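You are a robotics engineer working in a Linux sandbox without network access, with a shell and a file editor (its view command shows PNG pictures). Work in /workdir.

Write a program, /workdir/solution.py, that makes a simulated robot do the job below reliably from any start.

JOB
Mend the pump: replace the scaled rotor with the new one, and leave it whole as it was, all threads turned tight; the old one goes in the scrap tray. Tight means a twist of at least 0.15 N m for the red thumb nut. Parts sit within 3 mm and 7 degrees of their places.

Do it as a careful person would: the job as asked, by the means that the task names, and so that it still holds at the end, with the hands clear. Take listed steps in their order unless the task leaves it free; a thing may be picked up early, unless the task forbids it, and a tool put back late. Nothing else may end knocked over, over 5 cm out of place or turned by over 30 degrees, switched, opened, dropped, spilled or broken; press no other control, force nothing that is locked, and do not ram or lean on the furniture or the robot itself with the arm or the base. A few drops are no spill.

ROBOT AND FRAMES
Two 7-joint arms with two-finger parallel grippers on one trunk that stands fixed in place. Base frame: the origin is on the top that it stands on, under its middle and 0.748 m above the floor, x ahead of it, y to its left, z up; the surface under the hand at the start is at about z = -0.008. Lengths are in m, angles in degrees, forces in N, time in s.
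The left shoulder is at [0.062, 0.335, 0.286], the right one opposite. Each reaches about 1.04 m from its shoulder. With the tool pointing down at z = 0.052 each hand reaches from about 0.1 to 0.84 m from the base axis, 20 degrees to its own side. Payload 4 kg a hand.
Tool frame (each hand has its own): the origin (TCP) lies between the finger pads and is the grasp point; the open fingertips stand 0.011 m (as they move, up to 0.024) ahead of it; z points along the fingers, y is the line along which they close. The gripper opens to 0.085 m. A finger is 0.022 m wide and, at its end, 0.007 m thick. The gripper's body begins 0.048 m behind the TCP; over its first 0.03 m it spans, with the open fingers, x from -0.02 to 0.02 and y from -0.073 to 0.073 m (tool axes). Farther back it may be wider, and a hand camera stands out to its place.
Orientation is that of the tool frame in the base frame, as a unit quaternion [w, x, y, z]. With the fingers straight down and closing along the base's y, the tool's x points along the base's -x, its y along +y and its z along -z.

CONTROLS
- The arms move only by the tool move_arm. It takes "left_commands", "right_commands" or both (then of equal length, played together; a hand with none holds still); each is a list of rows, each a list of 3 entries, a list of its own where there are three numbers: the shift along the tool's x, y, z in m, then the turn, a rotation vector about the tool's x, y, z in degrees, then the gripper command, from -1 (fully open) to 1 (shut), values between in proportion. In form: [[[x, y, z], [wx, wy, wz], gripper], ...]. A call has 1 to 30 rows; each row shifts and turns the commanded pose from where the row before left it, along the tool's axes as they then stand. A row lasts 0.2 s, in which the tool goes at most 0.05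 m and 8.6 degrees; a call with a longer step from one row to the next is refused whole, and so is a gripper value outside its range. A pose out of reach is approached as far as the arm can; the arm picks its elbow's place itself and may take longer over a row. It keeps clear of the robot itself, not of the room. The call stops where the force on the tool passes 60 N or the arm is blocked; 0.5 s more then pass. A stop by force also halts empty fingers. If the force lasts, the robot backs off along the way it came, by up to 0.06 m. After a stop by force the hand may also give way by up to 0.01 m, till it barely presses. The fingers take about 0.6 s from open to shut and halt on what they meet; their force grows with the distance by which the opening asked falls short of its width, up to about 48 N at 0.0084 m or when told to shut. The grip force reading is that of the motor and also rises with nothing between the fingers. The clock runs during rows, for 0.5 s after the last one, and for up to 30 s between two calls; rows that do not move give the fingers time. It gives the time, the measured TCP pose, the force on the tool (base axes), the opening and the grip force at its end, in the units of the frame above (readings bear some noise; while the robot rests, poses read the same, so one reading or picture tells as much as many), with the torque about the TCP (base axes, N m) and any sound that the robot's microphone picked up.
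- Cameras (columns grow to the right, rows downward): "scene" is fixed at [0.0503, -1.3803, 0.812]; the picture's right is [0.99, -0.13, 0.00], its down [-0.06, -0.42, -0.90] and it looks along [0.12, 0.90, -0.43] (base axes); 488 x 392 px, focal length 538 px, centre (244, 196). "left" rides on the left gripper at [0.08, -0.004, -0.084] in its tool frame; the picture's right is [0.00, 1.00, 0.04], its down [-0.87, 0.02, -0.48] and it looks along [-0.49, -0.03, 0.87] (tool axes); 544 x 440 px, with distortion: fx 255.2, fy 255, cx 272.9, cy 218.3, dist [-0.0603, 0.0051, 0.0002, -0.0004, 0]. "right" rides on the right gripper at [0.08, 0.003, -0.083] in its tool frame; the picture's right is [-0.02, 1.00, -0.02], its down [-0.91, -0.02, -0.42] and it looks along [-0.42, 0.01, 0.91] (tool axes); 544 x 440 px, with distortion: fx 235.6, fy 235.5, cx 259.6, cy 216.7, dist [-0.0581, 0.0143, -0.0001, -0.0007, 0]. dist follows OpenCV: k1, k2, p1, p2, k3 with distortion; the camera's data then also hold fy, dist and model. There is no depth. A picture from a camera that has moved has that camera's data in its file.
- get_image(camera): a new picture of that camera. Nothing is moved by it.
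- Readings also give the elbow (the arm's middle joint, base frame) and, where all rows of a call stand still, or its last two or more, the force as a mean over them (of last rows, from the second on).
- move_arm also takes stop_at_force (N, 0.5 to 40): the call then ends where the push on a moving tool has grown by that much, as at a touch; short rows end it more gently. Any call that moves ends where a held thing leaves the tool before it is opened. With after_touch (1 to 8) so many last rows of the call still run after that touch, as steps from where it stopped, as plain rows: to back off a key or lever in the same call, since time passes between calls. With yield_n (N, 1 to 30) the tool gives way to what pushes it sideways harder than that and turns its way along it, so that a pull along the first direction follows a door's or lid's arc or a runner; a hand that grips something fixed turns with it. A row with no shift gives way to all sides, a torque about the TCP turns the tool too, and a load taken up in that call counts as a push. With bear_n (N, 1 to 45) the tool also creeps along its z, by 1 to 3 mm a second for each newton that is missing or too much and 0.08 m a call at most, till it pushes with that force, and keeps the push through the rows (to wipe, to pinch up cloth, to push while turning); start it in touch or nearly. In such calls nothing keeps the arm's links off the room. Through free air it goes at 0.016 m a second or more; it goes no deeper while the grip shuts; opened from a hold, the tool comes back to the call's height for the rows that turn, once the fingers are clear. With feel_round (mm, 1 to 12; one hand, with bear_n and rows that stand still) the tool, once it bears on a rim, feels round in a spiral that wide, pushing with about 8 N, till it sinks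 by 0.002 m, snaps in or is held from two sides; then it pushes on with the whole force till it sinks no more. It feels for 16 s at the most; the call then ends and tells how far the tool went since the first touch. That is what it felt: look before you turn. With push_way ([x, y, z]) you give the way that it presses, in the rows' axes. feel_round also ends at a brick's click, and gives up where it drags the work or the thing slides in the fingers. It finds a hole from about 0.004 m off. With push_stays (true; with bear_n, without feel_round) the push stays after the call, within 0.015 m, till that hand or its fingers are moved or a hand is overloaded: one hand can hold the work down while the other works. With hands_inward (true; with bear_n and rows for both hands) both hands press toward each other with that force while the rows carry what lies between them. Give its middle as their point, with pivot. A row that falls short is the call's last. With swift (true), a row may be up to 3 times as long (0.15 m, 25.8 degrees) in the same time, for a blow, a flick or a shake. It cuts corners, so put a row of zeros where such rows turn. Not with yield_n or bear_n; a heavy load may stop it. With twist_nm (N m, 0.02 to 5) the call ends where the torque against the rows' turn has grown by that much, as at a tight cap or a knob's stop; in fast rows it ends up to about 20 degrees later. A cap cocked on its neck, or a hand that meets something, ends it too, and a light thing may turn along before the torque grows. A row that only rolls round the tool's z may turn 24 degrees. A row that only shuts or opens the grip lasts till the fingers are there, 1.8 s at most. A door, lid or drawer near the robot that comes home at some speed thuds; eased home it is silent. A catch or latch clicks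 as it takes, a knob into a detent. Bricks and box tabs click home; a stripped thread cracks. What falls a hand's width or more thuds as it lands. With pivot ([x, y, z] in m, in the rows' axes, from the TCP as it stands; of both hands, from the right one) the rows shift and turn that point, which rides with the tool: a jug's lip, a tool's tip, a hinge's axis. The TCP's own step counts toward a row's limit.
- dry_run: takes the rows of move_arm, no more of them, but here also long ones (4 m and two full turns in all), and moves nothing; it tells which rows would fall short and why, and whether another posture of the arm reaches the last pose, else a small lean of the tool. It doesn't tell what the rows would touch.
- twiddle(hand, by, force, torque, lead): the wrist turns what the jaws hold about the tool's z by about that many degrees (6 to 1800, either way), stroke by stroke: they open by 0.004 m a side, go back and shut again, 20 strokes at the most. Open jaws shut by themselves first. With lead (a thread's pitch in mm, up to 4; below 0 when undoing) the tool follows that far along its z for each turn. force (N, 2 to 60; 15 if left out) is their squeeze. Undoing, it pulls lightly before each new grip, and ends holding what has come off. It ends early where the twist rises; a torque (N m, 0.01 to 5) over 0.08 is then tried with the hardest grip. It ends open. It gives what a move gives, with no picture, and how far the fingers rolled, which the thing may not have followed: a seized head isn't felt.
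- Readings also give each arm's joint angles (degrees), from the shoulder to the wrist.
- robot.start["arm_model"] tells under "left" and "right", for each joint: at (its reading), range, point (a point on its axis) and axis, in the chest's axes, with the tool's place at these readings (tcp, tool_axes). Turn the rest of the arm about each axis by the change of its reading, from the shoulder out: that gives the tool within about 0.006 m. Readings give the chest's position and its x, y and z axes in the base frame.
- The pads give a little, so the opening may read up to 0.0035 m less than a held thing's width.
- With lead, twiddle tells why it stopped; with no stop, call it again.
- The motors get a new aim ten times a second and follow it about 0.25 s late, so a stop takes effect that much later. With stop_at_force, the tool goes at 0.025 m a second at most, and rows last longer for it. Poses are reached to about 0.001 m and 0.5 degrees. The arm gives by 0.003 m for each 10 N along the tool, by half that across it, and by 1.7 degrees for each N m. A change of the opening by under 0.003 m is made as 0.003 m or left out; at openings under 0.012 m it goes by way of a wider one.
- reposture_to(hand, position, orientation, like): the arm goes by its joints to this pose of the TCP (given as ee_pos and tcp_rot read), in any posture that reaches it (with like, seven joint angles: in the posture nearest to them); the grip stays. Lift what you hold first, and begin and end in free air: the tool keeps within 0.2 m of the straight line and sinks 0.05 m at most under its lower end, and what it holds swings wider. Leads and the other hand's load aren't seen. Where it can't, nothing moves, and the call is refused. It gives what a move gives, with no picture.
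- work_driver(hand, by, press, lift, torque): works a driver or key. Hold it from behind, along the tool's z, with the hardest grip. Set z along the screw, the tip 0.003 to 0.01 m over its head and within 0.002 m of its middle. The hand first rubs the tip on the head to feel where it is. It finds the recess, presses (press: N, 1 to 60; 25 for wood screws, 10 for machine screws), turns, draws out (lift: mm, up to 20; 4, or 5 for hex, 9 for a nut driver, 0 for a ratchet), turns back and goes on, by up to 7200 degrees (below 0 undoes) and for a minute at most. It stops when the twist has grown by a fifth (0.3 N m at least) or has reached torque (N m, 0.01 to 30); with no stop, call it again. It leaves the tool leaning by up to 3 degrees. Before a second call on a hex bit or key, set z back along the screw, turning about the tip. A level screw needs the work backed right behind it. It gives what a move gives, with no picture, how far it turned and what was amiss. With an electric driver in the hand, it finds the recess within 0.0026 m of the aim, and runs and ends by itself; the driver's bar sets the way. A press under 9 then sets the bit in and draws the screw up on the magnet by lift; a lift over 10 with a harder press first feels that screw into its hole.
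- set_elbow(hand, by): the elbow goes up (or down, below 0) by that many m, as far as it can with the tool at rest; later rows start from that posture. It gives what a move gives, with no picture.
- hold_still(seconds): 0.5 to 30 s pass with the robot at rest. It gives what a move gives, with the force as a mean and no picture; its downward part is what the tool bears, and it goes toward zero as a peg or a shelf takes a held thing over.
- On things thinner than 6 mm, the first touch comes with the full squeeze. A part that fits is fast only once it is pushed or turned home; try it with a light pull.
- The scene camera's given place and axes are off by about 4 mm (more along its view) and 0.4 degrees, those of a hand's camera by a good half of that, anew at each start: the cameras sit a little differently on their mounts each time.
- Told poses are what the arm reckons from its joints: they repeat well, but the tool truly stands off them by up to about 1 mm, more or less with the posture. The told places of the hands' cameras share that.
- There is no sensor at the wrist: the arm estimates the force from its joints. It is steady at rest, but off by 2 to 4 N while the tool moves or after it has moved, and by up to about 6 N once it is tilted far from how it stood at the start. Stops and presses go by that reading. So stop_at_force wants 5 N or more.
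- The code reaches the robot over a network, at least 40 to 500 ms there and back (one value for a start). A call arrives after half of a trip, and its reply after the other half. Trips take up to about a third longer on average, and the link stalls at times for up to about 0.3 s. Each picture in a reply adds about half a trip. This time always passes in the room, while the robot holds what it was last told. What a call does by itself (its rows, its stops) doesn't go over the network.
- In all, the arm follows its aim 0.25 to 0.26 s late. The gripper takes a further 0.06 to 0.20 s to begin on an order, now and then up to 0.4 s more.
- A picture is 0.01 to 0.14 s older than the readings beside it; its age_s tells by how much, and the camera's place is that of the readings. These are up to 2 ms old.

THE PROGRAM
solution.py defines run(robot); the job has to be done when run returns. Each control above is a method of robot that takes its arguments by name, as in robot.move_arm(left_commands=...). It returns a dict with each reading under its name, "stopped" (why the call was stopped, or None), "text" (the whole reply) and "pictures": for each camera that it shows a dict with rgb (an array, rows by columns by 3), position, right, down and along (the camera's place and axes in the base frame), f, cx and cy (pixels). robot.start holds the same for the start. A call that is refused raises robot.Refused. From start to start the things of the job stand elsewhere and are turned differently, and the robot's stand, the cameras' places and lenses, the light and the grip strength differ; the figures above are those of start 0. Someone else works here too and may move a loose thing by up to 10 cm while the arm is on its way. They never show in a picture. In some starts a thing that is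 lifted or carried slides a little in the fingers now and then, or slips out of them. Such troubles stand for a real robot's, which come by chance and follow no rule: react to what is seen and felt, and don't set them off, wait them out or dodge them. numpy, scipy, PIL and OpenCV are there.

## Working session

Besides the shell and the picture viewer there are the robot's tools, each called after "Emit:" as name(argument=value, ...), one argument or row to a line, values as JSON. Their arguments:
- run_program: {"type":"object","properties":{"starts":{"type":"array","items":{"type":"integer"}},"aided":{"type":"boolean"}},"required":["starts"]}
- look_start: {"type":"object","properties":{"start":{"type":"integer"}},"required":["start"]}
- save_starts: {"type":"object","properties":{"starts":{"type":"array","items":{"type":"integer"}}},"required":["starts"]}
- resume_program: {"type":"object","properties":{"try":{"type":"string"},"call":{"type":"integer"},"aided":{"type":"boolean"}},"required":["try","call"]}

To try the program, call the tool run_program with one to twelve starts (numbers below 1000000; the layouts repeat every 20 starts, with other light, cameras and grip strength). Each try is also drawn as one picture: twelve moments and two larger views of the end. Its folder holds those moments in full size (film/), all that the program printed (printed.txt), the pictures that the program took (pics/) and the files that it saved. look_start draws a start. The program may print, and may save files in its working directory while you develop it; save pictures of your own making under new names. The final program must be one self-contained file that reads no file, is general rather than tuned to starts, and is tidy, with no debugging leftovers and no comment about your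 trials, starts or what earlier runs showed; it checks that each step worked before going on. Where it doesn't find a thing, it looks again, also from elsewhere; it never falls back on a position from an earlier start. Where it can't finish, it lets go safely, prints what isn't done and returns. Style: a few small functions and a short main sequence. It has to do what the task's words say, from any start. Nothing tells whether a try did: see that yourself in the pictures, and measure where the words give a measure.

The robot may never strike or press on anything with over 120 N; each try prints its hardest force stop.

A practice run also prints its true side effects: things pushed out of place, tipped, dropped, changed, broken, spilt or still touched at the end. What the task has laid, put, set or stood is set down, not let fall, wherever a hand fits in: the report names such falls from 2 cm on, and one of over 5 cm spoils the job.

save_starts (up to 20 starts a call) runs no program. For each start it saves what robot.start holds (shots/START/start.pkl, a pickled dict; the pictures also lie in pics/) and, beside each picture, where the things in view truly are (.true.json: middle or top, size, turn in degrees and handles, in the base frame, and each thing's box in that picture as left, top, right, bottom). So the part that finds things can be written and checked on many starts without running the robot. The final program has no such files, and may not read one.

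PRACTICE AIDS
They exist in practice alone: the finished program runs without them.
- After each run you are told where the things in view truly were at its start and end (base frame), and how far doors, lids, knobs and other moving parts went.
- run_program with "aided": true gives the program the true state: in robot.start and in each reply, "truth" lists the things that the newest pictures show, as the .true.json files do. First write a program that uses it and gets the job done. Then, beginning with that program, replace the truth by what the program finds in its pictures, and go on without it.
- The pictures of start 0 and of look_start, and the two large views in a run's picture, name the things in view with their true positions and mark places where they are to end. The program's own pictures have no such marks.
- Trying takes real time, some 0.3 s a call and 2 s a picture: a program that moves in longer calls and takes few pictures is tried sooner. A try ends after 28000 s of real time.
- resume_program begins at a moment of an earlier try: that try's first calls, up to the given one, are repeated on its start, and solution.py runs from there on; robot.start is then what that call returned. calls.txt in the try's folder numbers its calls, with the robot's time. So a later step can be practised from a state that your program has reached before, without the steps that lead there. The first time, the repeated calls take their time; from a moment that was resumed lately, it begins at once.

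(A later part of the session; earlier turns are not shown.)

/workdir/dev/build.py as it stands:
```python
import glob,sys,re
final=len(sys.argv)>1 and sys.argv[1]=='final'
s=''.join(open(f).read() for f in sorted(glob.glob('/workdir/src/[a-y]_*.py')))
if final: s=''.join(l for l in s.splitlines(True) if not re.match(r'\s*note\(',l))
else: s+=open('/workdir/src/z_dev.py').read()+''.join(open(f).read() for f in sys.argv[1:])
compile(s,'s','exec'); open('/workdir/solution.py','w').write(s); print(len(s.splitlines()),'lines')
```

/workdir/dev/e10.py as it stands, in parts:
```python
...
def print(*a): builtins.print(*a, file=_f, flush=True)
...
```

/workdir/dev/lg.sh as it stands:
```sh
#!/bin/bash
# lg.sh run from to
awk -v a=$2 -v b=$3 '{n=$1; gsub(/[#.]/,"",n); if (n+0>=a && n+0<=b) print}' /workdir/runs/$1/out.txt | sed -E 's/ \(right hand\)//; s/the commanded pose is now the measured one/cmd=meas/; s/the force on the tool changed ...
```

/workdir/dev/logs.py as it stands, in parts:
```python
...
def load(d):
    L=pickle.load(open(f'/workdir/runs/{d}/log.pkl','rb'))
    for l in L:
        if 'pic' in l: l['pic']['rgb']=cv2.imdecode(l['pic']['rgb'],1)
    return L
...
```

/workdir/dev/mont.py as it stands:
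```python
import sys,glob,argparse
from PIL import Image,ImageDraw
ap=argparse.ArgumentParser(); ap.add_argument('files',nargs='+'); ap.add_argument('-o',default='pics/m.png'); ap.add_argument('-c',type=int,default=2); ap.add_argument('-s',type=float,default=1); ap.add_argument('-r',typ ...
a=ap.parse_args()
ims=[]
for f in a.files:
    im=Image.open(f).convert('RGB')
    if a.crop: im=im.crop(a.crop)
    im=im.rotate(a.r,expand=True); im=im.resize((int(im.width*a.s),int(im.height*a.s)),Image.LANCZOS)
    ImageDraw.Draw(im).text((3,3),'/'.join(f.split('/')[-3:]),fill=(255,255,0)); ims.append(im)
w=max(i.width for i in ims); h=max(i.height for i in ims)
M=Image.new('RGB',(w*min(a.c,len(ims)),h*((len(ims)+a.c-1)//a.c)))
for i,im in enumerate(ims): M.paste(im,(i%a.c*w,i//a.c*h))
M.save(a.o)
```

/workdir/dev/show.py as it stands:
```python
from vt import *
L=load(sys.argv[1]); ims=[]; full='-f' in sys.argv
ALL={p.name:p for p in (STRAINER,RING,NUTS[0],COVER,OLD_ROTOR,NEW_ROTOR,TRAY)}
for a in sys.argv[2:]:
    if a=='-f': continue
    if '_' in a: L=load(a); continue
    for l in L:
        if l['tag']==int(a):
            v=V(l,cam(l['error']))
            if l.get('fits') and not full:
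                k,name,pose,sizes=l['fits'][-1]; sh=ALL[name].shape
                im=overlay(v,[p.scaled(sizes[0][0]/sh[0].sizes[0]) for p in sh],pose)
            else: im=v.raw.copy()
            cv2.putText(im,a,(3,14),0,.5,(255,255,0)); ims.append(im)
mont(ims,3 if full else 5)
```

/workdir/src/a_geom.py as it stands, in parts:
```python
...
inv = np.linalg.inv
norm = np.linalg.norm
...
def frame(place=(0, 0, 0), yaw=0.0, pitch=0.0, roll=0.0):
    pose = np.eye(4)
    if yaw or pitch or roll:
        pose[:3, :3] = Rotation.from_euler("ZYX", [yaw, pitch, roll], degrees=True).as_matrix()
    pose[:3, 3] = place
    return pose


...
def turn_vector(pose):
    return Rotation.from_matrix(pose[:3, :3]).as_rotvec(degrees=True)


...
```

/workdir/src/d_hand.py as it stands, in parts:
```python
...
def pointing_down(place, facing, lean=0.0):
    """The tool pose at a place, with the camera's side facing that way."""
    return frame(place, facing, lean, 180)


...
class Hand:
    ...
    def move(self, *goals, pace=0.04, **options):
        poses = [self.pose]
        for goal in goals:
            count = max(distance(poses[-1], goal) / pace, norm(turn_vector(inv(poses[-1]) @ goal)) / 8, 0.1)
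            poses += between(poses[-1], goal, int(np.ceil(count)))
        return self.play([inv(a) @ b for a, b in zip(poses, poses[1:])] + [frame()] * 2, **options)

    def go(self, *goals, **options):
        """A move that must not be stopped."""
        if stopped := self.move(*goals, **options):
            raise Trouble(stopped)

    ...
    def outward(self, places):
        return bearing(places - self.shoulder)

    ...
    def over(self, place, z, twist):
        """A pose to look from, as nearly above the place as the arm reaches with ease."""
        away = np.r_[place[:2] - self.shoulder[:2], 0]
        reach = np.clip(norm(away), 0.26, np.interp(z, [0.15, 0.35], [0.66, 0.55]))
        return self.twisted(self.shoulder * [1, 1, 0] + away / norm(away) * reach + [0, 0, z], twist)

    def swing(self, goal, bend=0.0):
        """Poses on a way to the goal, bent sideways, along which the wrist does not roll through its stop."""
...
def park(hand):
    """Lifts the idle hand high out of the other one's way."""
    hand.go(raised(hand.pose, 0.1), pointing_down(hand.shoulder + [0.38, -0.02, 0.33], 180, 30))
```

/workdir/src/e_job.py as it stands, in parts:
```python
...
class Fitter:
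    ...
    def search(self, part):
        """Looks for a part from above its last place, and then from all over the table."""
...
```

```bash
cd /workdir; cat > dev/tr.sh <<'E'
#!/bin/bash
# tr.sh runprefix [before] [max]: troubles with context
for d in /workdir/runs/$1*; do echo "== $(basename $d)"; grep -v '^    \.' $d/out.txt | grep -E -m${3:-3} -B${2:-2} 'TROUBLE|FELT' | sed -E 's/ +/ /g; s/np.float64//g; s/array//g' | cut -c1-170; done
E
chmod +x dev/tr.sh; dev/tr.sh 015 2 2; grep -h twists runs/015*/out.txt | tr -s ' '; grep -h pressed runs/015*/out.txt
```

```text
== 015_start0
#498 hold filter ring [0.73] [ 0.1 -0.5 0. ] 0.0 ERR [-0.8 0.6 -0.1] yaw 0 tilt 0
#503 hold filter ring [ 0. -0.05 -0.04 -0.05] [-0.3 -0.3 -0.4] 0.7 ERR [-29.1 150.9 101.6] yaw 1 tilt 0
#503 TROUBLE the filter ring is not in the fingers as it was 
--
#515 hold filter ring [0.71] [ 0.1 -0.6 -0. ] 0.0 ERR [-0.6 0.2 -0. ] yaw 4 tilt 0
#520 hold filter ring [ 0. -0.05 -0.04 -0.05] [-0.1 -0.2 -0.2] 0.3 ERR [-27.8 151.5 102.2] yaw 3 tilt 0
#520 TROUBLE the filter ring is not in the fingers as it was 
== 015_start1
#295 sees new rotor 0.5 [0. 0.3 0. ] ERR [-0.5 0.6 0.9] yaw 0 tilt 0
#297 sees new rotor 0.14 [ 0.3 -0.7 0. ] ERR [-0.3 -0. 0.9] yaw 1 tilt 0
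#297 TROUBLE the new rotor is not where it was 
--
#304 sees new rotor 0.49 [0.1 0.2 0. ] ERR [-0.5 0.7 0.9] yaw 0 tilt 0
#306 sees new rotor 0.15 [ 0.1 -0.7 0. ] ERR [-0.3 -0. 0.9] yaw 1 tilt 0
#306 TROUBLE the new rotor is not where it was 
== 015_start2
#283 sees new rotor 0.34 [ 0.5 -0.1 0. ] ERR [ 0. 0.7 -0.2] yaw -1 tilt 0
#285 sees new rotor 0.05 [-1. -0.3 0. ] ERR [-1. 0.4 -0.2] yaw -0 tilt 0
#285 TROUBLE the new rotor is not where it was 
--
#292 sees new rotor 0.42 [0.6 0.1 0. ] ERR [-0.2 0.7 -0.2] yaw -1 tilt 0
#294 sees new rotor 0.12 [0.7 0.4 0. ] ERR [ 0.5 1.1 -0.2] yaw 1 tilt 0
#294 TROUBLE the new rotor is not where it was 
== 015_start3
#457 hold filter ring [0.75] [ 0.1 -0. 0. ] 0.0 ERR [-0.7 0.7 -0.1] yaw -0 tilt 0
#462 hold filter ring [ 0. -0.05 -0.05 -0.05] [-0.1 0.4 0.9] 0.0 ERR [134.9 -29.1 99.4] yaw -2 tilt 0
#462 TROUBLE the filter ring is not in the fingers as it was 
--
#474 hold filter ring [0.74] [-0. -0. -0.] 0.0 ERR [-0. 0.1 -0. ] yaw 6 tilt 0
#479 hold filter ring [ 0. -0.05 -0.04 -0.05] [-0.1 0.3 1.2] 0.6 ERR [134.7 -28.1 98.3] yaw -2 tilt 0
#479 TROUBLE the filter ring is not in the fingers as it was 
== 015_start4
#240 sees new rotor 0.56 [ 0.2 -0.3 0. ] ERR [-0.5 0.9 0.9] yaw 0 tilt 0
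#242 sees new rotor 0.56 [ 0. -0.1 0. ] ERR [-0.5 0.9 0.9] yaw 0 tilt 0
#244 TROUBLE the fingers missed the new rotor 
--
#253 sees new rotor 0.5 [-0. 0. 0.] ERR [-0.7 0.9 0.9] yaw 0 tilt 0
#255 sees new rotor 0.5 [ 0. -0. 0.] ERR [-0.7 0.9 0.9] yaw 0 tilt 0
#257 TROUBLE the fingers missed the new rotor 
== 015_start5
#318 hold thumb nut [ 0.53 0.48 -0.01 0.05] [ 0.1 -0.2 0.9] 0.5 ERR [-0.3 0. -0.6] yaw -6 tilt 0
#320 put thumb nut True [ 0.6 -0.4 6.5] 
#322 FELT thumb nut True [ 0.2 1.6 -0.5] 
--
#491 hold filter ring [0.65] [-0.1 0.1 -0. ] 0.0 ERR [-0.3 -0.3 -0.2] yaw 0 tilt 0
#496 hold filter ring [ 0. -0.05 -0.04 -0.04] [-0.1 -0.2 -2. ] 0.1 ERR [ 89.1 75.4 106.7] yaw 0 tilt 0
#496 TROUBLE the filter ring is not in the fingers as it was 
== 015_start6
#257 sees new rotor 0.45 [ 0.4 -0.3 0. ] ERR [0.3 0.2 0.7] yaw 0 tilt 0
#259 sees new rotor 0.04 [0.2 0.1 0. ] ERR [0.5 0.2 0.7] yaw -0 tilt 0
#259 TROUBLE the new rotor is not where it was 
--
#266 sees new rotor 0.39 [-0. -0. 0.] ERR [0.1 0.4 0.7] yaw -1 tilt 0
#268 sees new rotor 0.08 [ 0.5 -0.1 0. ] ERR [0.5 0.3 0.7] yaw -0 tilt 0
#268 TROUBLE the new rotor is not where it was 
== 015_start7
#245 sees scaled rotor 0.23 [ 0. -0.1 0. ] ERR [0.1 0.7 0.4] yaw -0 tilt 0
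#247 hold scaled rotor [0.2] [-0.9 0.2 0. ] 0.0 ERR [ 0.2 -0.2 0.4] yaw -0 tilt 1
#249 TROUBLE stopped in row 4 (right hand): the held thing left the tool; the commanded pose is now the measured one 
== 015_start8
#297 sees new rotor 0.36 [-0.1 -0.4 0. ] ERR [ 0.6 -1.3 0.6] yaw -1 tilt 0
#299 hold new rotor [0.27] [-0.2 0.1 -0. ] 0.0 ERR [ 0.4 -1.2 0.6] yaw 0 tilt 1
#301 TROUBLE stopped in row 5 (right hand): the held thing left the tool; the commanded pose is now the measured one 
--
#323 sees new rotor -0.0 [-1. -0.2 0. ] 
#323 locate new rotor [(0.08, ([ 0.836, -0.455, -0.009]))] 
#323 TROUBLE the new rotor is not where it was 
== 015_start9
#52 hold filter ring [0.71] [-0.2 0.1 0. ] 0.0 ERR [ 0.1 -0.1 0.6] yaw 0 tilt 0
#57 hold filter ring [ 0.11 0.06 0.06 -0.04] [0.3 0.6 0.3] 0.0 ERR [0.1 1. 0.2] yaw 0 tilt 0
#57 TROUBLE the filter ring is not in the fingers as it was 
#394 twists [-0.06 0.01 0.04 0.08 0.02 -0.02 0.11 0.04 -0.02 0.2 0.34 0.18 0.46] 
#487 twists [ 0.04 0.02 0.06 0.15 0.03 0.02 -0.01 -0.01 -0.03 0.09 0.17 0.47 0.25 0.41] 
#368 twists [ 0.11 0.02 -0.06 0.09 -0.03 0. 0.01 0.03 0.33 0.6 0.24] 
#446 twists [-0.05 0.07 -0.06 0.11 0.03 -0.01 -0.05 0.05 0.41 0.45 0.35] 
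#392 twists [-0.05 0.02 0.01 -0.01 0.02 -0.01 -0.01 0.01 0. 0. 0.27 0.54 0.68] 
#480 twists [-0.01 0.04 0.01 0.01 0.01 0. -0.06 -0.03 -0.02 -0.03 0.19 0.48 0.49] 
#543 pressed True 25.2 [-0.2 -0.1 -0.5] 
```

```bash
cd /workdir && dev/lg.sh 015_start7 244 256 210; echo; dev/lg.sh 015_start8 294 306 210; cat runs/015_start7/printed.txt; grep -h 'hold' runs/015_start[78]/out.txt | tr -s ' ' | awk 'NR%2==0' | cut -c1-150
```

```text
 .244 457.7 10 stop_at_force=8 [0.3043 0.0875 0.0857] lag [ 0.6 -0. 0.4] f [-0.9 1.3 1.4] tz 0.21 gap 0.03 q [ 50 40 -16 96 14 46 13]
#245 sees scaled rotor 0.23 [ 0. -0.1 0. ] ERR [0.1 0.7 0.4] yaw -0 tilt 0
 .246 459.1 1 [0.3044 0.0876 0.0859] lag [0.7 0.1 0.6] f [-0.6 1.4 1.6] tz 0.2 gap 0.0116 q [ 50 40 -16 96 14 46 13]
#247 hold scaled rotor [0.2] [-0.9 0.2 0. ] 0.0 ERR [ 0.2 -0.2 0.4] yaw -0 tilt 1
 .248 462.1 11 [0.3041 0.0872 0.1301] lag [ 0.4 -0.3 0.8] f [-1.3 0.8 0.1] tz 0.14 gap 0.0116 q [ 49 36 -17 94 13 53 14]
 .249 463.2 4 [0.3042 0.087 0.1671] lag [0. 0. 0.] f [-0.4 2.6 -1. ] tz 0.08 gap 0.0024 q [ 48 33 -18 91 11 58 16] !! stopped in row 4: the held thing left the tool; cmd=meas
#249 TROUBLE stopped in row 4: the held thing left the tool; cmd=meas 
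 .250 464.8 1 [0.3042 0.0869 0.1668] lag [ 0. -0.1 -0.3] f [-0.3 2.6 -1. ] tz 0.07 gap 0.0848 q [ 48 33 -18 91 11 58 16]
#251 sees scaled rotor 0.0 [ 1.6 -1.3 0. ] ERR [ 118.8 -137.5 29.4] yaw 13 tilt 75
#251 locate scaled rotor [(0.15, array([ 0.471, 0.248, -0.002])), (0.11, array([ 0.452, 0.203, -0.002]))] 
 .252 467.3 6 [0.3037 0.0868 0.3182] lag [-0.3 -0.4 0.3] f [-1.1 0.7 -1.4] tz 0.1 gap 0.0848 q [ 47 25 -20 73 8 82 18]
 .253 469.1 6 [0.305 0.0862 0.3172] lag [ 0.5 0.1 -0.1] f [-1. -0.7 -0.2] tz 0.09 gap 0.0848 q [ 50 25 -15 74 6 82 -4]
 .254 470.3 3 [0.3042 0.0861 0.3182] lag [0.4 0.5 0.5] f [-2.4 -0.4 0.5] tz 0.07 gap 0.0848 q [ 50 25 -15 73 6 83 -5]
#255 locate scaled rotor [(0.08, array([ 0.459, 0.199, -0.002])), (0.05, array([ 0.537, -0.372, -0.002]))] 
 .256 472.6 3 [0.304 0.0859 0.3168] lag [ 0.2 0.3 -0.3] f [-2.1 1.3 0. ] tz 0.08 gap 0.0848 q [ 50 25 -15 73 6 83 -5]

 .294 578.9 5 [0.1803 0.1515 0.0844] lag [-1.9 -0.1 -1.7] f [-1.1 1.4 -1.9] tz -0.05 gap 0.0292 q [ 96 43 33 95 -28 51 -122]
#295 sees new rotor 0.41 [ 0.7 -0.6 0. ] ERR [ 0.7 -1. 0.6] yaw -1 tilt 0
 .296 582.2 11 stop_at_force=8 [0.1806 0.1515 0.0562] lag [-1.9 0.3 -1.9] f [-0.4 1. -1.4] tz -0.1 gap 0.0292 q [ 96 45 31 96 -30 48 -122]
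#297 sees new rotor 0.36 [-0.1 -0.4 0. ] ERR [ 0.6 -1.3 0.6] yaw -1 tilt 0
 .298 583.9 1 [0.1806 0.1516 0.0563] lag [-1.9 0.4 -1.8] f [-0.3 1.1 -1.4] tz -0.1 gap 0.0104 q [ 96 45 31 96 -30 48 -122]
#299 hold new rotor [0.27] [-0.2 0.1 -0. ] 0.0 ERR [ 0.4 -1.2 0.6] yaw 0 tilt 1
 .300 586.1 5 [0.1808 0.1514 0.0685] lag [-1.9 0.3 -1.6] f [-1.2 0.4 -1.5] tz -0.07 gap 0.0104 q [ 96 44 32 95 -29 49 -122]
 .301 587.5 7 [0.181 0.1506 0.138 ] lag [0. 0. 0.] f [ 1.2 0.7 -0.9] tz -0.13 gap 0.0 q [ 98 38 35 92 -24 58 -126] !! stopped in row 5: the held thing left the tool; cmd=meas
#301 TROUBLE stopped in row 5: the held thing left the tool; cmd=meas 
 .302 589.3 1 [0.181 0.1505 0.1382] lag [ 0. -0.1 0.2] f [ 0.9 0.4 -1. ] tz -0.16 gap 0.0848 q [ 98 38 35 92 -24 58 -126]
#303 sees new rotor 0.03 [ 1.7 -1.2 0. ] ERR [-36.9 15.6 10.6] yaw 28 tilt 75
#303 locate new rotor [(0.11, array([ 0.223, 0.129, -0.01 ])), (0.03, array([ 0.201, 0.322, -0.01 ])), (0.03, array([ 0.302, 0.079, -0.01 ]))] 
 .304 592.4 7 [0.1804 0.1501 0.3106] lag [-0.7 0. 0.3] f [-0.7 0.9 -1.5] tz 0.0 gap 0.0848 q [ 98 28 38 74 -17 84 -132]
 .305 597.6 22 [0.1808 0.1506 0.3101] lag [-0.3 -0.2 -0.1] f [-1.6 -0.5 -1.2] tz 0.03 gap 0.0848 q [80 26 6 72 -3 82 3]
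 .306 599.0 3 [0.1807 0.1509 0.3108] lag [-0. -0.1 0.2] f [-0.3 -0.4 -1.8] tz 0.0 gap 0.0848 q [80 26 6 72 -3 83 3]
CRASH Trouble('the scaled rotor was not found')
#37 hold strainer [0.73 0.68 0.68 0.42] [-0.2 0.3 -0.1] 0.1 ERR [ 0.4 -0.4 0.1] yaw -1 tilt 0
#57 hold filter ring [0.81 0.75 0.75 0.16] [ 0.2 -0.1 -0. ] 0.4 ERR [ 0.2 -0.5 0.4] yaw -0 tilt 0
#130 hold thumb nut [0.4 0.36 0.03 0.04] [0.2 0.2 1.2] 0.1 ERR [ 0.2 -0.7 -0.4] yaw -6 tilt 0
#209 hold thumb nut [0.54 0.5 0.05 0.02] [0. 0.3 1.7] 0.4 ERR [0. 0.4 0.1] yaw 3 tilt 0
#229 hold cover [0.64 0.58 0.58 0.18] [ 0.5 0.2 -0.9] 0.1 ERR [-0.4 -0.5 0.1] yaw -0 tilt 0
#32 hold strainer [0.67] [-0. 0. -0.] 0.0 ERR [-0.3 0.1 0.2] yaw -1 tilt 0
#52 hold filter ring [0.63] [-0.2 -0.2 0. ] 0.0 ERR [-0.5 0.2 0.3] yaw -1 tilt 0
#72 hold thumb nut [0.4] [-0.2 0.2 -0. ] 0.0 ERR [ 0.2 -1.3 -1.8] yaw -2 tilt 0
#145 hold thumb nut [0.37] [-0.1 -0.2 0. ] 0.0 ERR [-0.6 0.5 0.2] yaw -2 tilt 0
#236 hold cover [0.56] [-0.1 -0.3 -0. ] 0.0 ERR [-0.8 -0. 0. ] yaw -0 tilt 0
#259 hold scaled rotor [0.11] [-0.9 -0.2 0. ] 0.0 ERR [-0.3 -0.1 -0.2] yaw -0 tilt 1
#279 hold scaled rotor [0.32] [ 0.1 -0.3 -0. ] 0.0 ERR [ 1.2 -0.3 0.2] yaw 0 tilt 0
#299 hold new rotor [0.27] [-0.2 0.1 -0. ] 0.0 ERR [ 0.4 -1.2 0.6] yaw 0 tilt 1
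```

View /workdir/runs/015_start7/film.png

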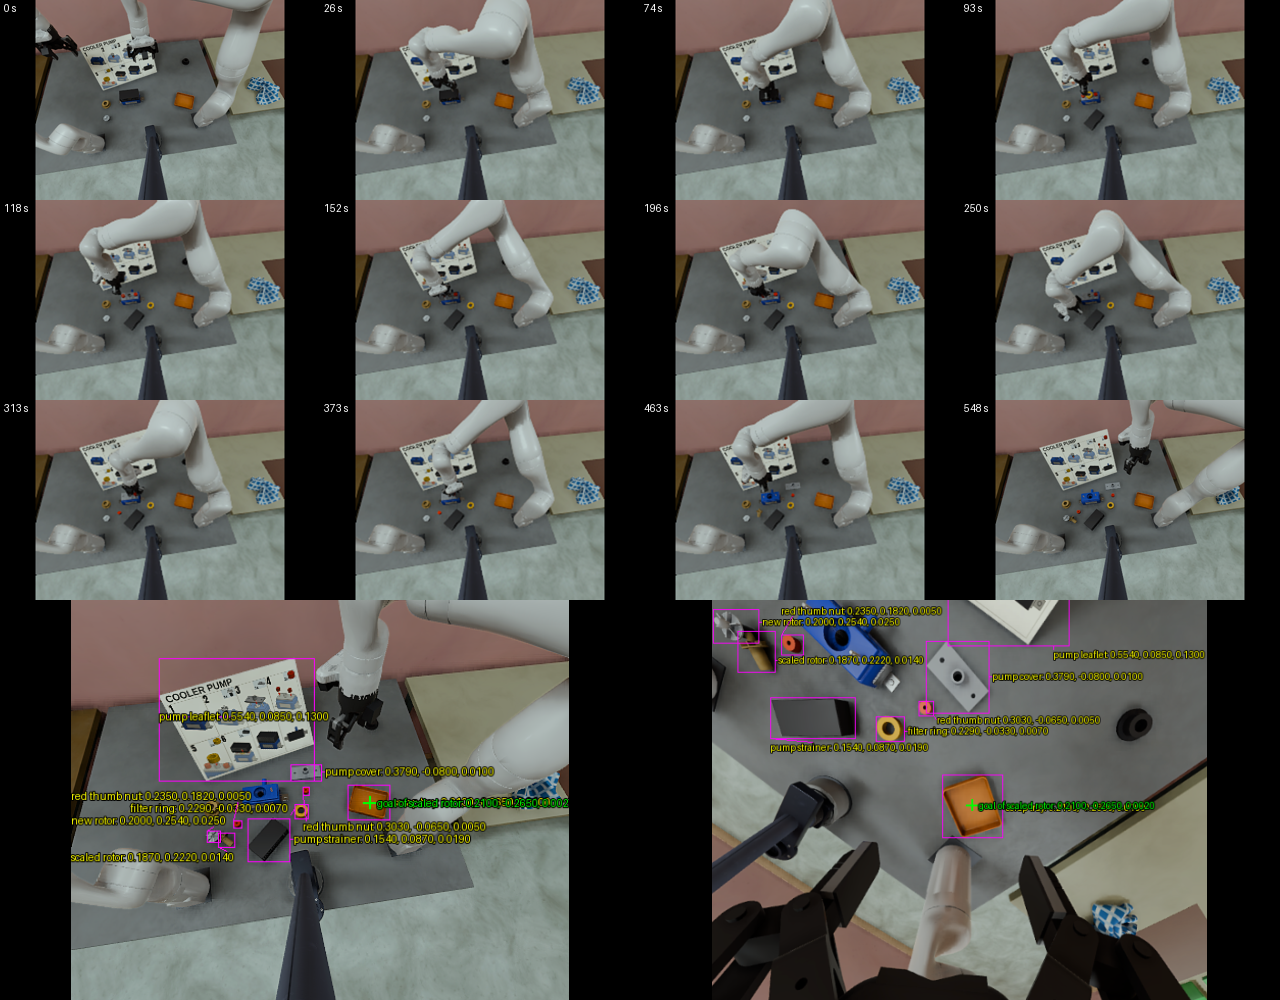

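```bash
cd /workdir && cat > solution.py <<'E'
import numpy as np
def run(robot):
    f=open('out.txt','w')
    g=1-2*.0018/.085
    for i in range(16):
        r=robot.move_arm(right_commands=[[[0,0,-.002],[0,0,0],g]]*4)
        t=[t for t in robot.get_image(camera='right')['truth'] if 'scaled' in t['name']]
        ex=[l[:90] for l in r['text'].split('\n') if l.startswith(('stopped','heard'))]
        print(r['clock'],r['right_ee_pos'],r['right_finger_gap'],r['right_gripper_force'],[(np.subtract(a['centre'],r['right_ee_pos']).round(3).tolist(),a['tilt']) for a in t],ex,file=f,flush=True)
        if r['stopped']: break
E
python - <<'E'
import pickle
s=pickle.load(open('/workdir/shots/0/start.pkl','rb')); print(s['arm_model']['right']['range'])
E
```

```text
[[-175.0, 175.0], [-126.0, 126.0], [-175.0, 175.0], [2.0, 145.0], [-175.0, 175.0], [-117.0, 117.0], [-175.0, 175.0]]
```

Emit:
resume_program(
  try="015_start7",
  call=247,
  aided=true,
)

```text
start 7: the program ran to its end; ended at 470 s after 14 calls; force stops 0; side effects: none; picture: runs/016_start7/film.png
truly, at the start (base frame, m): new rotor middle [0.2, 0.254, 0.025], turned -171.0 degrees; pump strainer middle [0.304, 0.086, 0.073], turned -95.0 degrees; scrap tray top [0.21, -0.265, 0.002], turned -119.0 degrees; pump leaflet middle [0.554, 0.085, 0.13], turned -80.0 degrees; rotor stand middle [0.31, 0.259, 0.009], turned -172.0 degrees; scrap tray middle [0.21, -0.265, 0.01], turned -119.0 degrees
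truly, at the end (base frame, m): new rotor middle [0.2, 0.254, 0.025], turned -171.0 degrees; pump cover middle [0.379, -0.08, 0.01], turned -95.0 degrees; filter ring middle [0.229, -0.033, 0.007], turned -95.0 degrees; red thumb nut middle [0.228, 0.177, 0.005], turned -165.0 degrees; red thumb nut middle [0.303, -0.065, 0.005], turned -174.0 degrees; pump strainer middle [0.154, 0.087, 0.019], turned -51.0 degrees; scaled rotor middle [0.304, 0.087, 0.043], turned -91.0 degrees; scrap tray top [0.21, -0.265, 0.002], turned -119.0 degrees; rotor stand middle [0.31, 0.259, 0.009], turned -172.0 degrees; pump leaflet middle [0.554, 0.085, 0.13], turned -80.0 degrees; scrap tray middle [0.21, -0.265, 0.01], turned -119.0 degrees
```

```bash
cd /workdir; cat runs/016_start7/out.txt; dev/lg.sh 015_start4 237 245 170; dev/lg.sh 015_start0 495 501 170; dev/lg.sh 015_start0 48 54 170; cd dev; python show.py 015_start1 295 297 015_start2 285 015_start6 259 015_start4 242 015_start9 52 57 015_start0 498 015_start7 247 015_start8 299
```

```text
460.6 [0.3043, 0.0872, 0.0941] 0.0116 36.8 [([-0.0, -0.001, -0.043], 1)] []
462.2 [0.3043, 0.087, 0.102] 0.0116 36.3 [([-0.0, -0.001, -0.043], 1)] []
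463.7 [0.3041, 0.0866, 0.1098] 0.0116 36.6 [([-0.0, -0.001, -0.043], 1)] []
465.3 [0.3037, 0.0867, 0.1183] 0.0116 37.0 [([0.0, -0.001, -0.042], 1)] []
466.8 [0.3038, 0.0868, 0.1268] 0.0116 36.1 [([-0.001, -0.001, -0.043], 1)] []
468.3 [0.3037, 0.0873, 0.134] 0.0116 36.2 [([-0.001, -0.001, -0.043], 1)] []
470.0 [0.3035, 0.0871, 0.1421] 0.0024 0.1 [([0.001, -0.0, -0.099], 0)] ['stopped in row 4 (right hand): the held thing left the tool; the commanded pose is now the']
#237 sees new rotor 0.49 [0.5 0.2 0. ] ERR [-0.7 1.3 0.9] yaw 0 tilt 0
 .238 505.4 4 [0.1662 0.2026 0.1325] lag [ 57.3 -168.7 5.6] f [ 1.9 -0.5 1. ] tz 0.11 gap 0.0296 q [ 74 41 -7 80 6 59 -26] !! right hand out of reach, approached as far a
 .239 509.8 6 [0.1622 0.217 0.121 ] lag [ 73.7 -210.2 39.2] f [1.5 1.2 0.3] tz 0.15 gap 0.0296 q [ 48 76 -93 76 77 96 -68] !! right hand out of reach, approached as far a
#240 sees new rotor 0.56 [ 0.2 -0.3 0. ] ERR [-0.5 0.9 0.9] yaw 0 tilt 0
 .241 511.4 24 stop_at_force=8 [0.1622 0.217 0.1211] lag [ 89.2 -251.8 100.8] f [1.3 1.1 0.3] tz 0.14 gap 0.0296 q [ 48 76 -93 76 77 96 -68] !! right hand out of reach, a
#242 sees new rotor 0.56 [ 0. -0.1 0. ] ERR [-0.5 0.9 0.9] yaw 0 tilt 0
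 .243 513.3 1 [0.1622 0.217 0.1211] lag [ 89.2 -251.8 100.8] f [1.4 1. 0.3] tz 0.15 gap 0.0 q [ 48 76 -93 76 77 96 -68]
 .244 514.8 1 [0.1622 0.217 0.1211] lag [ 89.2 -251.8 100.8] f [1.4 1. 0.2] tz 0.14 gap 0.0288 q [ 48 76 -93 76 77 96 -68]
#244 TROUBLE the fingers missed the new rotor 
 .245 516.5 4 [0.1623 0.2167 0.1444] lag [ 89.5 -251.9 101. ] f [ 0.4 -0.6 -1.1] tz -0.1 gap 0.0288 q [ 48 74 -93 75 75 97 -67]
 .495 1027.5 10 stop_at_force=8 [ 0.2528 -0.0109 0.0168] lag [-1.6 -0.9 1.3] f [-3.3 1.1 -0.4] tz 0.08 gap 0.0607 q [ 50 39 -12 120 20 23 24]
#496 sees filter ring 0.79 [-0.2 -0.1 0. ] ERR [-1.3 -0.4 -0.1] yaw 0 tilt 0
 .497 1029.2 1 [ 0.2529 -0.0108 0.0169] lag [-1.5 -0.8 1.4] f [-3.3 1.2 -0.5] tz 0.08 gap 0.042 q [ 50 39 -12 120 20 23 24]
#498 hold filter ring [0.73] [ 0.1 -0.5 0. ] 0.0 ERR [-0.8 0.6 -0.1] yaw 0 tilt 0
 .499 1031.2 5 [ 0.2527 -0.0106 0.0288] lag [-1.7 -0.6 1.3] f [-2.6 0.8 -1.8] tz -0.12 gap 0.042 q [ 49 37 -13 120 19 25 24]
 .500 1033.3 7 [ 0.2526 -0.0116 0.1164] lag [-1.5 -0.9 0.8] f [-2.5 0. 0. ] tz 0.0 gap 0.042 q [ 44 26 -20 116 14 40 30]
 .501 1035.5 7 [0.2249 0.141 0.118 ] lag [-1.4 -0.2 0.2] f [-0.4 1.7 0.3] tz -0.01 gap 0.042 q [ 60 38 -18 91 14 53 20]
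#48 sees filter ring 0.78 [-0. -0.1 0. ] ERR [-1.2 -0.1 -0.3] yaw 0 tilt 0
 .49 104.1 11 stop_at_force=8 [0.2222 0.1388 0.082 ] lag [-0.3 0. -0.8] f [-1.1 0.4 -0.1] tz 0.05 gap 0.0617 q [76 40 8 94 -7 47 23]
#50 sees filter ring 0.71 [-0.1 0. 0. ] ERR [-1.3 -0. -0.3] yaw 0 tilt 0
 .51 105.8 1 [0.2223 0.139 0.0822] lag [-0.2 0.2 -0.6] f [-0.8 0.6 -0.2] tz 0.05 gap 0.0432 q [76 40 8 94 -7 47 23]
#52 hold filter ring [0.63] [-0.2 -1.2 0. ] 0.0 ERR [-0.5 -0.1 -0.3] yaw 0 tilt 0
 .53 108.0 6 [0.2223 0.1386 0.0996] lag [-0.1 -0.2 -0.3] f [-1.7 2.6 -2.5] tz 0.09 gap 0.0432 q [76 38 8 93 -6 49 22]
 .54 109.4 3 [0.2222 0.1383 0.1169] lag [-0.1 -0.5 0. ] f [-0.8 1.4 -0.3] tz -0.06 gap 0.0432 q [76 37 8 92 -6 52 22]
```

View /workdir/pics/a.png

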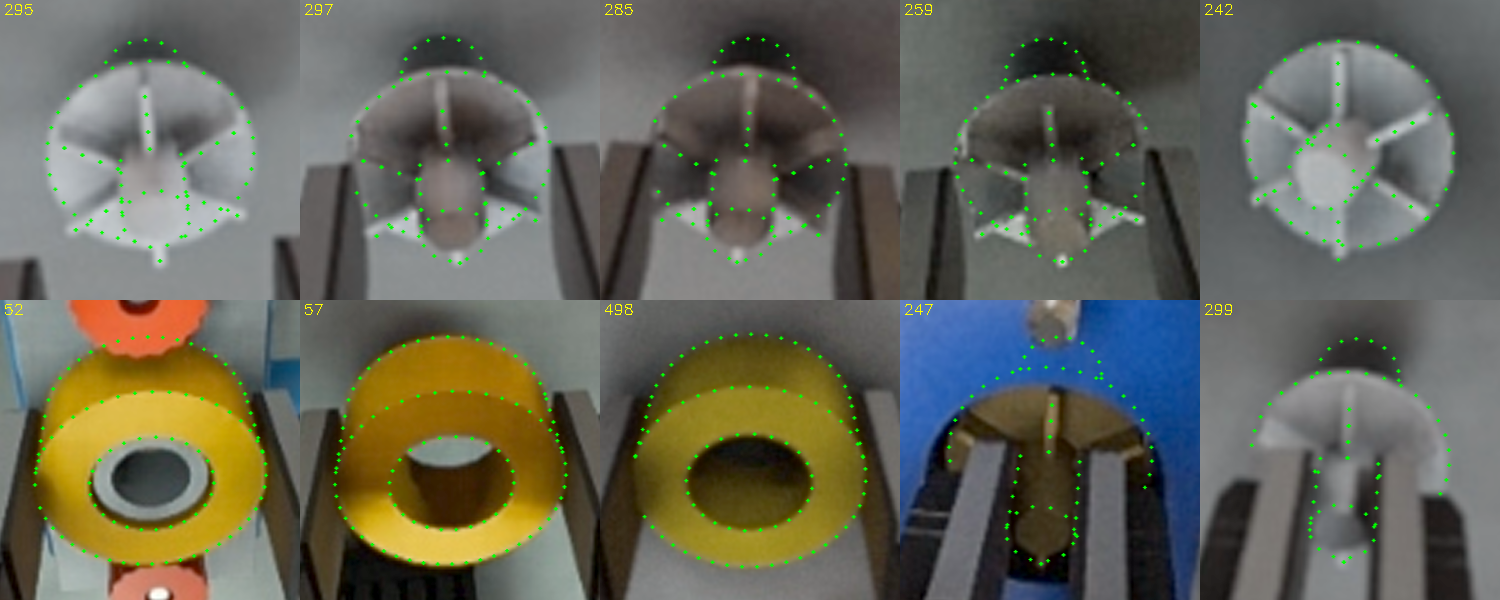

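```bash
cd /workdir && dev/lg.sh 015_start4 233 236 420; grep -l "out of reach" runs/015*/out.txt; grep -h '!!' runs/015*/out.txt | sed 's/.*!! //; s/[0-9.]\+/N/g' | cut -c1-150 | sort | uniq -c | sort -rn | head; for s in 0 1 2 3 4 5 6 7 8 9; do echo -n "$s size $(grep ' pump ' runs/015_start$s/out.txt | head -1| sed -E 's/.*\] ([0-9.]{5})[0-9]* \[.*/\1/') : "; grep -B1 'hold filter ring' runs/015_start$s/out.txt | grep -o 'gap [0-9.]*' | head -8| tr -d 'gap\n'; echo; done
```

```text
#233 sees scaled rotor 0.43 [0. 0.6 0. ] 
#233 plan new rotor [(5.6, 180)] 
#233 plan new rotor [(5.6, 180)] 
 .234 499.0 3 [ 0.2961 -0.213 0.1238] lag [-0.1 -0.1 -0.1] f [ 0.6 1.3 -2.2] tz 0.04 gap 0.0296 q [ 27 13 0 134 1 34 24]
 .235 502.6 16 [0.166 0.2028 0.1323] lag [ 18.2 -56.4 -0.9] f [ 1.9 -0.5 1. ] tz 0.1 gap 0.0296 q [ 74 41 -7 80 6 59 -26] !! right hand out of reach, approached as far as the arm can: row 13 (row 13: the arm would meet the other arm; short by 0.024 m and 0.0 degrees)
 .236 503.8 5 [0.1662 0.2026 0.1326] lag [ 37.5 -112.6 -2.7] f [ 1.9 -0.6 1. ] tz 0.1 gap 0.0296 q [ 74 41 -7 80 6 59 -26] !! right hand out of reach, approached as far as the arm can: row 1 (row 1: the arm would meet the other arm; short by 0.02 m and 0.0 degrees)
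runs/015_start4/out.txt
     85 stopped in row N (right hand): the force on the tool changed by as much as was asked; the commanded pose now lies on the row's line, as far along as t
     30 right hand out of reach, approached as far as the arm can: row N (row N: the arm would meet the other arm; short by N m and N degrees)
     22 stopped in row N (right hand): the torque grew by the amount asked; the commanded pose is now the measured one
     10 heard: pop
      2 stopped in row N (right hand): the held thing left the tool; the commanded pose is now the measured one
      1 the right tool went since the first touch: [-N, N, -N] stopped in row N (right hand): it sank and bears again, or is held from two sides; the commande
      1 heard: snap
0 size 1.003 :  0.0432 0.0432 0.042 0.042 0.0413 0.0413 0.042 0.042
1 size 0.957 :  0.0411 0.0411
2 size 0.950 :  0.0408 0.0408
3 size 0.990 :  0.0422 0.0422 0.0413 0.0413 0.0406 0.0406 0.0413 0.0413
4 size 0.921 :  0.0392 0.0392
5 size 1.055 :  0.0453 0.0453 0.044 0.044 0.0443 0.0443
6 size 0.961 :  0.0412 0.0412
7 size 1.048 :  0.0448 0.0448
8 size 0.946 :  0.0408 0.0408
9 size 1.028 :  0.0441 0.0441 0.0441
```

```bash
cd /workdir
python - <<'E'
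import re,glob,numpy as np
for name,lo,hi in (('short',0.003,0.06),('long',0.1,1)):
    D=[]
    for f in glob.glob('/workdir/runs/015_start[0-35-8]/out.txt'):
        rows=[]
        for l in open(f):
            m=re.search(r'\[([^\]]*)\] lag \[([^\]]*)\] f \[([^\]]*)\]',l)
            if m: rows.append((np.fromstring(m[1],sep=' '),np.fromstring(m[2],sep=' '),'stopped' in l))
        for a,b,c in zip(rows,rows[1:],rows[2:]):
            if not(a[2] or b[2] or c[2]) and lo<np.linalg.norm(c[0]-b[0])<hi and np.linalg.norm(b[0]-a[0])>0.005: D.append((b[1]-a[1],c[1]-b[1]))
    D=np.array(D); print(name,len(D),'sd of lag change',D[:,1].std(0).round(2),'mean',D[:,1].mean(0).round(2),'corr',[round(np.corrcoef(D[:,0,i],D[:,1,i])[0,1],2) for i in range(3)])
E
cat > solution.py <<'E'
import numpy as np
def run(robot):
    f=open('out.txt','w')
    def mv(tag,dz,n,o,**k):
        r=robot.move_arm(right_commands=[[[0,0,dz],[0,0,0],1-2*o/.085]]*n,**k)
        t=[t for t in robot.get_image(camera='right')['truth'] if 'ring' in t['name']] if tag else []
        ex=[l[:70] for l in r['text'].split('\n') if l.startswith(('stopped','heard'))]
        if tag: print(tag,o,r['clock'],r['right_ee_pos'],r['right_finger_gap'],r['right_gripper_force'],[(a['centre'],a['size'],a['tilt']) for a in t],ex,file=f,flush=True)
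        return r
    for o in (.0415,.0405,.040,.0395,.039,.038,.036,.041):
        mv('shut',0,1,o); mv('  wait',0,3,o); mv('  lift',-.004,2,o); mv('',.004,2,o); mv('',0,1,.055)
E
```

```text
short 356 sd of lag change [0.39 0.44 0.38] mean [-0.   -0.03  0.01] corr [np.float64(-0.48), np.float64(-0.31), np.float64(-0.41)]
long 153 sd of lag change [0.59 0.6  0.75] mean [ 0.03  0.02 -0.19] corr [np.float64(-0.21), np.float64(-0.2), np.float64(-0.33)]
```

Emit:
resume_program(
  try="015_start0",
  call=496,
  aided=true,
)

```text
start 0: the program ran to its end; ended at 1085 s after 64 calls; force stops 0; side effects: the hand isn't clear of pump filter; picture: runs/017_start0/film.png
truly, at the start (base frame, m): new rotor middle [0.306, 0.306, 0.018], turned -29.0 degrees; pump strainer middle [0.224, 0.139, 0.064], turned -93.0 degrees; scrap tray top [0.301, -0.157, -0.004], turned -106.0 degrees; pump leaflet middle [0.56, 0.195, 0.117], turned -73.0 degrees; rotor stand middle [0.233, 0.368, 0.003], turned -37.0 degrees; scrap tray middle [0.301, -0.157, 0.004], turned -106.0 degrees
truly, at the end (base frame, m): pump cover middle [0.224, 0.14, 0.063], turned -94.0 degrees; filter ring middle [0.254, -0.011, 0.001], turned -98.0 degrees; red thumb nut middle [0.222, 0.101, 0.065], turned -10.0 degrees; scaled rotor middle [0.298, -0.159, 0.022], turned -135.0 degrees; scrap tray top [0.301, -0.157, -0.004], turned -106.0 degrees; scrap tray middle [0.301, -0.157, 0.004], turned -106.0 degrees; pump leaflet middle [0.56, 0.195, 0.117], turned -73.0 degrees; black stand middle [0.439, -0.338, 0.003], turned -165.0 degrees; rotor stand middle [0.233, 0.368, 0.003], turned -37.0 degrees
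```

```bash
cd /workdir; grep -v wait runs/017_start0/out.txt; ls runs/017_start0/pics | grep png | tail -24 | tr '\n' ' '; P=($(ls runs/017_start0/pics/*right.png | tail -24)); python dev/mont.py ${P[0]} ${P[2]} ${P[5]} ${P[8]} ${P[11]} ${P[14]} ${P[17]} ${P[20]} -o pics/a.png -c 4 -s 3 --crop 200 200 325 320
```

```text
shut 0.0415 1029.1 [0.2529, -0.0108, 0.0171] 0.042 0.2 [([0.253, -0.012, 0.001], [0.043, 0.043, 0.018], 0)] []
  lift 0.0415 1032.2 [0.2528, -0.0111, 0.0246] 0.042 0.1 [([0.253, -0.012, 0.001], [0.043, 0.043, 0.018], 0)] []
shut 0.0405 1035.9 [0.2528, -0.0108, 0.0167] 0.0413 1.2 [([0.253, -0.012, 0.001], [0.043, 0.043, 0.018], 0)] []
  lift 0.0405 1039.1 [0.2527, -0.0113, 0.0246] 0.0413 0.7 [([0.253, -0.012, 0.009], [0.043, 0.043, 0.018], 0)] []
shut 0.04 1043.0 [0.2526, -0.0111, 0.0167] 0.0403 1.0 [([0.253, -0.012, 0.001], [0.043, 0.043, 0.018], 0)] []
  lift 0.04 1046.3 [0.2525, -0.0111, 0.0243] 0.0408 1.0 [([0.253, -0.011, 0.009], [0.043, 0.043, 0.018], 0)] []
shut 0.0395 1050.2 [0.2527, -0.0111, 0.0168] 0.0401 1.5 [([0.253, -0.012, 0.001], [0.043, 0.043, 0.018], 0)] []
  lift 0.0395 1053.2 [0.2525, -0.0112, 0.0246] 0.0396 1.3 [([0.253, -0.012, 0.009], [0.043, 0.043, 0.018], 0)] []
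shut 0.039 1057.2 [0.2528, -0.011, 0.0166] 0.0391 1.5 [([0.253, -0.012, 0.001], [0.043, 0.043, 0.018], 0)] []
  lift 0.039 1060.3 [0.2525, -0.0114, 0.0244] 0.0391 1.6 [([0.253, -0.012, 0.009], [0.043, 0.043, 0.018], 0)] []
shut 0.038 1064.1 [0.2529, -0.0105, 0.0172] 0.0384 1.6 [([0.253, -0.011, 0.001], [0.043, 0.043, 0.018], 0)] []
  lift 0.038 1067.2 [0.2526, -0.0111, 0.0248] 0.0384 1.6 [([0.253, -0.011, 0.009], [0.043, 0.043, 0.018], 0)] []
shut 0.036 1072.1 [0.2529, -0.0106, 0.0167] 0.0365 2.6 [([0.253, -0.011, 0.001], [0.043, 0.043, 0.018], 0)] ['stopped in row 1 (right hand): the held thing left the tool; the comma']
  lift 0.036 1075.3 [0.2529, -0.0109, 0.0241] 0.0365 1.3 [([0.253, -0.011, 0.009], [0.043, 0.043, 0.018], 0)] []
shut 0.041 1079.3 [0.2533, -0.0107, 0.0168] 0.0413 0.0 [([0.253, -0.011, 0.001], [0.043, 0.043, 0.018], 0)] []
  lift 0.041 1082.4 [0.2528, -0.0106, 0.0243] 0.0413 0.0 [([0.253, -0.011, 0.001], [0.043, 0.043, 0.018], 0)] []
552_right.png 554_right.png 556_right.png 560_right.png 562_right.png 564_right.png 568_right.png 571_right.png 573_right.png 577_right.png 579_right.png 581_right.png 585_right.png 587_right.png 589_right.png 593_right.png 595_right.png 597_right.png 601_right.png 603_right.png 605_right.png 609_right.png 611_right.png 613_right.png 
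```

View /workdir/pics/a.png

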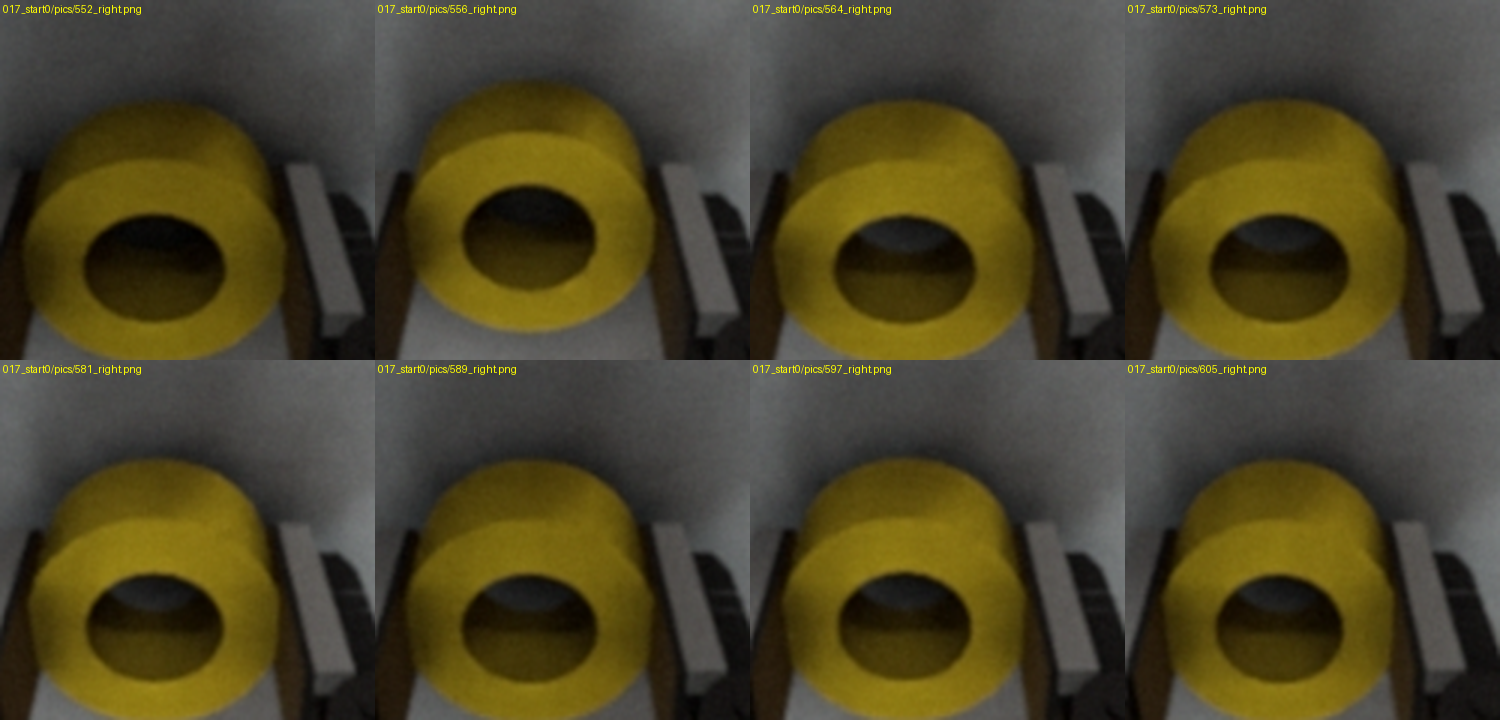

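```bash
cd /workdir && grep -n -i 'ring' dev/e[3-9].py | grep -v string | cut -c1-260 | head -20; grep -h -i -A3 'ring' runs/0{08,09,10}_start0/printed.txt | cut -c1-170 | head -40
```

```text
dev/e3.py:7:    h.jaws(0.040); h.say('grip'); tr(robot, h, ['ring'])
dev/e3.py:10:    h.goto(c + 0.125 * Z, R, step=0.015); h.say('lifted'); tr(robot, h, ['ring'])
dev/e3.py:13:    h.jaws(0.06); h.goto(d + 0.12 * Z, R, gap=0.04); h.say(); tr(robot, h, ['ring'])
dev/e9.py:55:        go(h, src + grip_z * Z, R, stop_at_force=10); h.jaws(max(0, width - (0.004 if 'ring' in name else 0.012)))
dev/e9.py:65:    for args in (('pump strainer', 0.041 * s - 0.002, 0.06 * s, a, 0), ('filter ring', 0.026, 0.043 * s, b, 0), ('filter ring', 0.026, 0.043 * s, c, 0.066 * s), ('pump strainer', 0.041 * s - 0.002, 0.06 * s, c, 0.051 * s, 30)):
```

```bash
cd /workdir; cat > dev/e11.py <<'E'

import re
def run(robot):
    f=open('out.txt','w')
    hand, idle = Hand(robot, "right"), Hand(robot, "left")
    park(idle)
    hand.go(*hand.swing(hand.over((0.3,0.05),0.15,0)))
    for k in range(2):
        r=robot.hold_still(seconds=.5); print('left',r['left_ee_pos'],r['left_elbow'],r['left_joint angles'],file=f)
        for direction in (-20,-45,-80):
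            for tw,lean in ((0,0),(-60,0),(-120,0),(120,0),(0,-15),(0,-25),(30,-25)):
                out=[]
                for z in (.06,.13):
                    u=np.array([np.cos(np.radians(direction)),np.sin(np.radians(direction)),0]); b=np.r_[idle.shoulder[:2],z]
                    h=hand.outward(b+.15*u)+tw
                    P=[hand.pose,pointing_down(b+.26*u,h,lean),pointing_down(b+.06*u,h,lean)]
                    rows=[[s[:3,3].tolist(),turn_vector(s).tolist(),0.3] for s in (inv(a)@c for a,c in zip(P,P[1:]))]
                    t=robot.dry_run(right_commands=rows)['text']
                    if (k,direction,tw,lean,z)==(0,-20,0,0,.06): print(t,file=f)
                    m=re.search(r'row (\d): (.*?); short by ([\d.]+)',t); out.append((m[1],m[2][-12:],round(.06+float(m[3]),3)) if m else t[:80])
                print(direction,tw,lean,out,file=f,flush=True)
        if k==0: print(idle.move(*[frame(idle.shoulder,a)@frame(-idle.shoulder)@idle.pose for a in (15,30,45)]),file=f)
E
python dev/build.py dev/e11.py
```

```text
1013 lines
```

Emit:
run_program(
  starts=[4],
  aided=true,
)

```text
start 4: the program ran to its end; ended at 47 s after 89 calls; force stops 0; side effects: none; picture: runs/018_start4/film.png
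truly, at the start (base frame, m): new rotor middle [0.149, 0.258, 0.018], turned 117.0 degrees; pump strainer middle [0.305, 0.108, 0.06], turned -86.0 degrees; scrap tray top [0.294, -0.214, -0.002], turned -129.0 degrees; pump leaflet middle [0.634, -0.027, 0.12], turned -70.0 degrees; scrap tray middle [0.294, -0.214, 0.006], turned -129.0 degrees; rotor stand middle [0.197, 0.311, 0.004], turned -139.0 degrees
truly, at the end (base frame, m): new rotor middle [0.149, 0.258, 0.018], turned 117.0 degrees; pump strainer middle [0.305, 0.108, 0.06], turned -86.0 degrees; scrap tray top [0.294, -0.214, -0.002], turned -129.0 degrees; scrap tray middle [0.294, -0.214, 0.006], turned -129.0 degrees; rotor stand middle [0.197, 0.311, 0.004], turned -139.0 degrees; pump leaflet middle [0.634, -0.027, 0.12], turned -70.0 degrees
```

```bash
cd /workdir && strings runs/018_start4/out.txt | grep -v '^    \.' | cut -c1-420 | tr -d "'"; dev/lg.sh 015_start4 235 235 900 | cut -c150-
```

```text
 approached as far as the arm can: row 13 (row 13: the arm would meet the other arm; short by 0.024 m and 0.0 degrees)bash: strings: command not found
```

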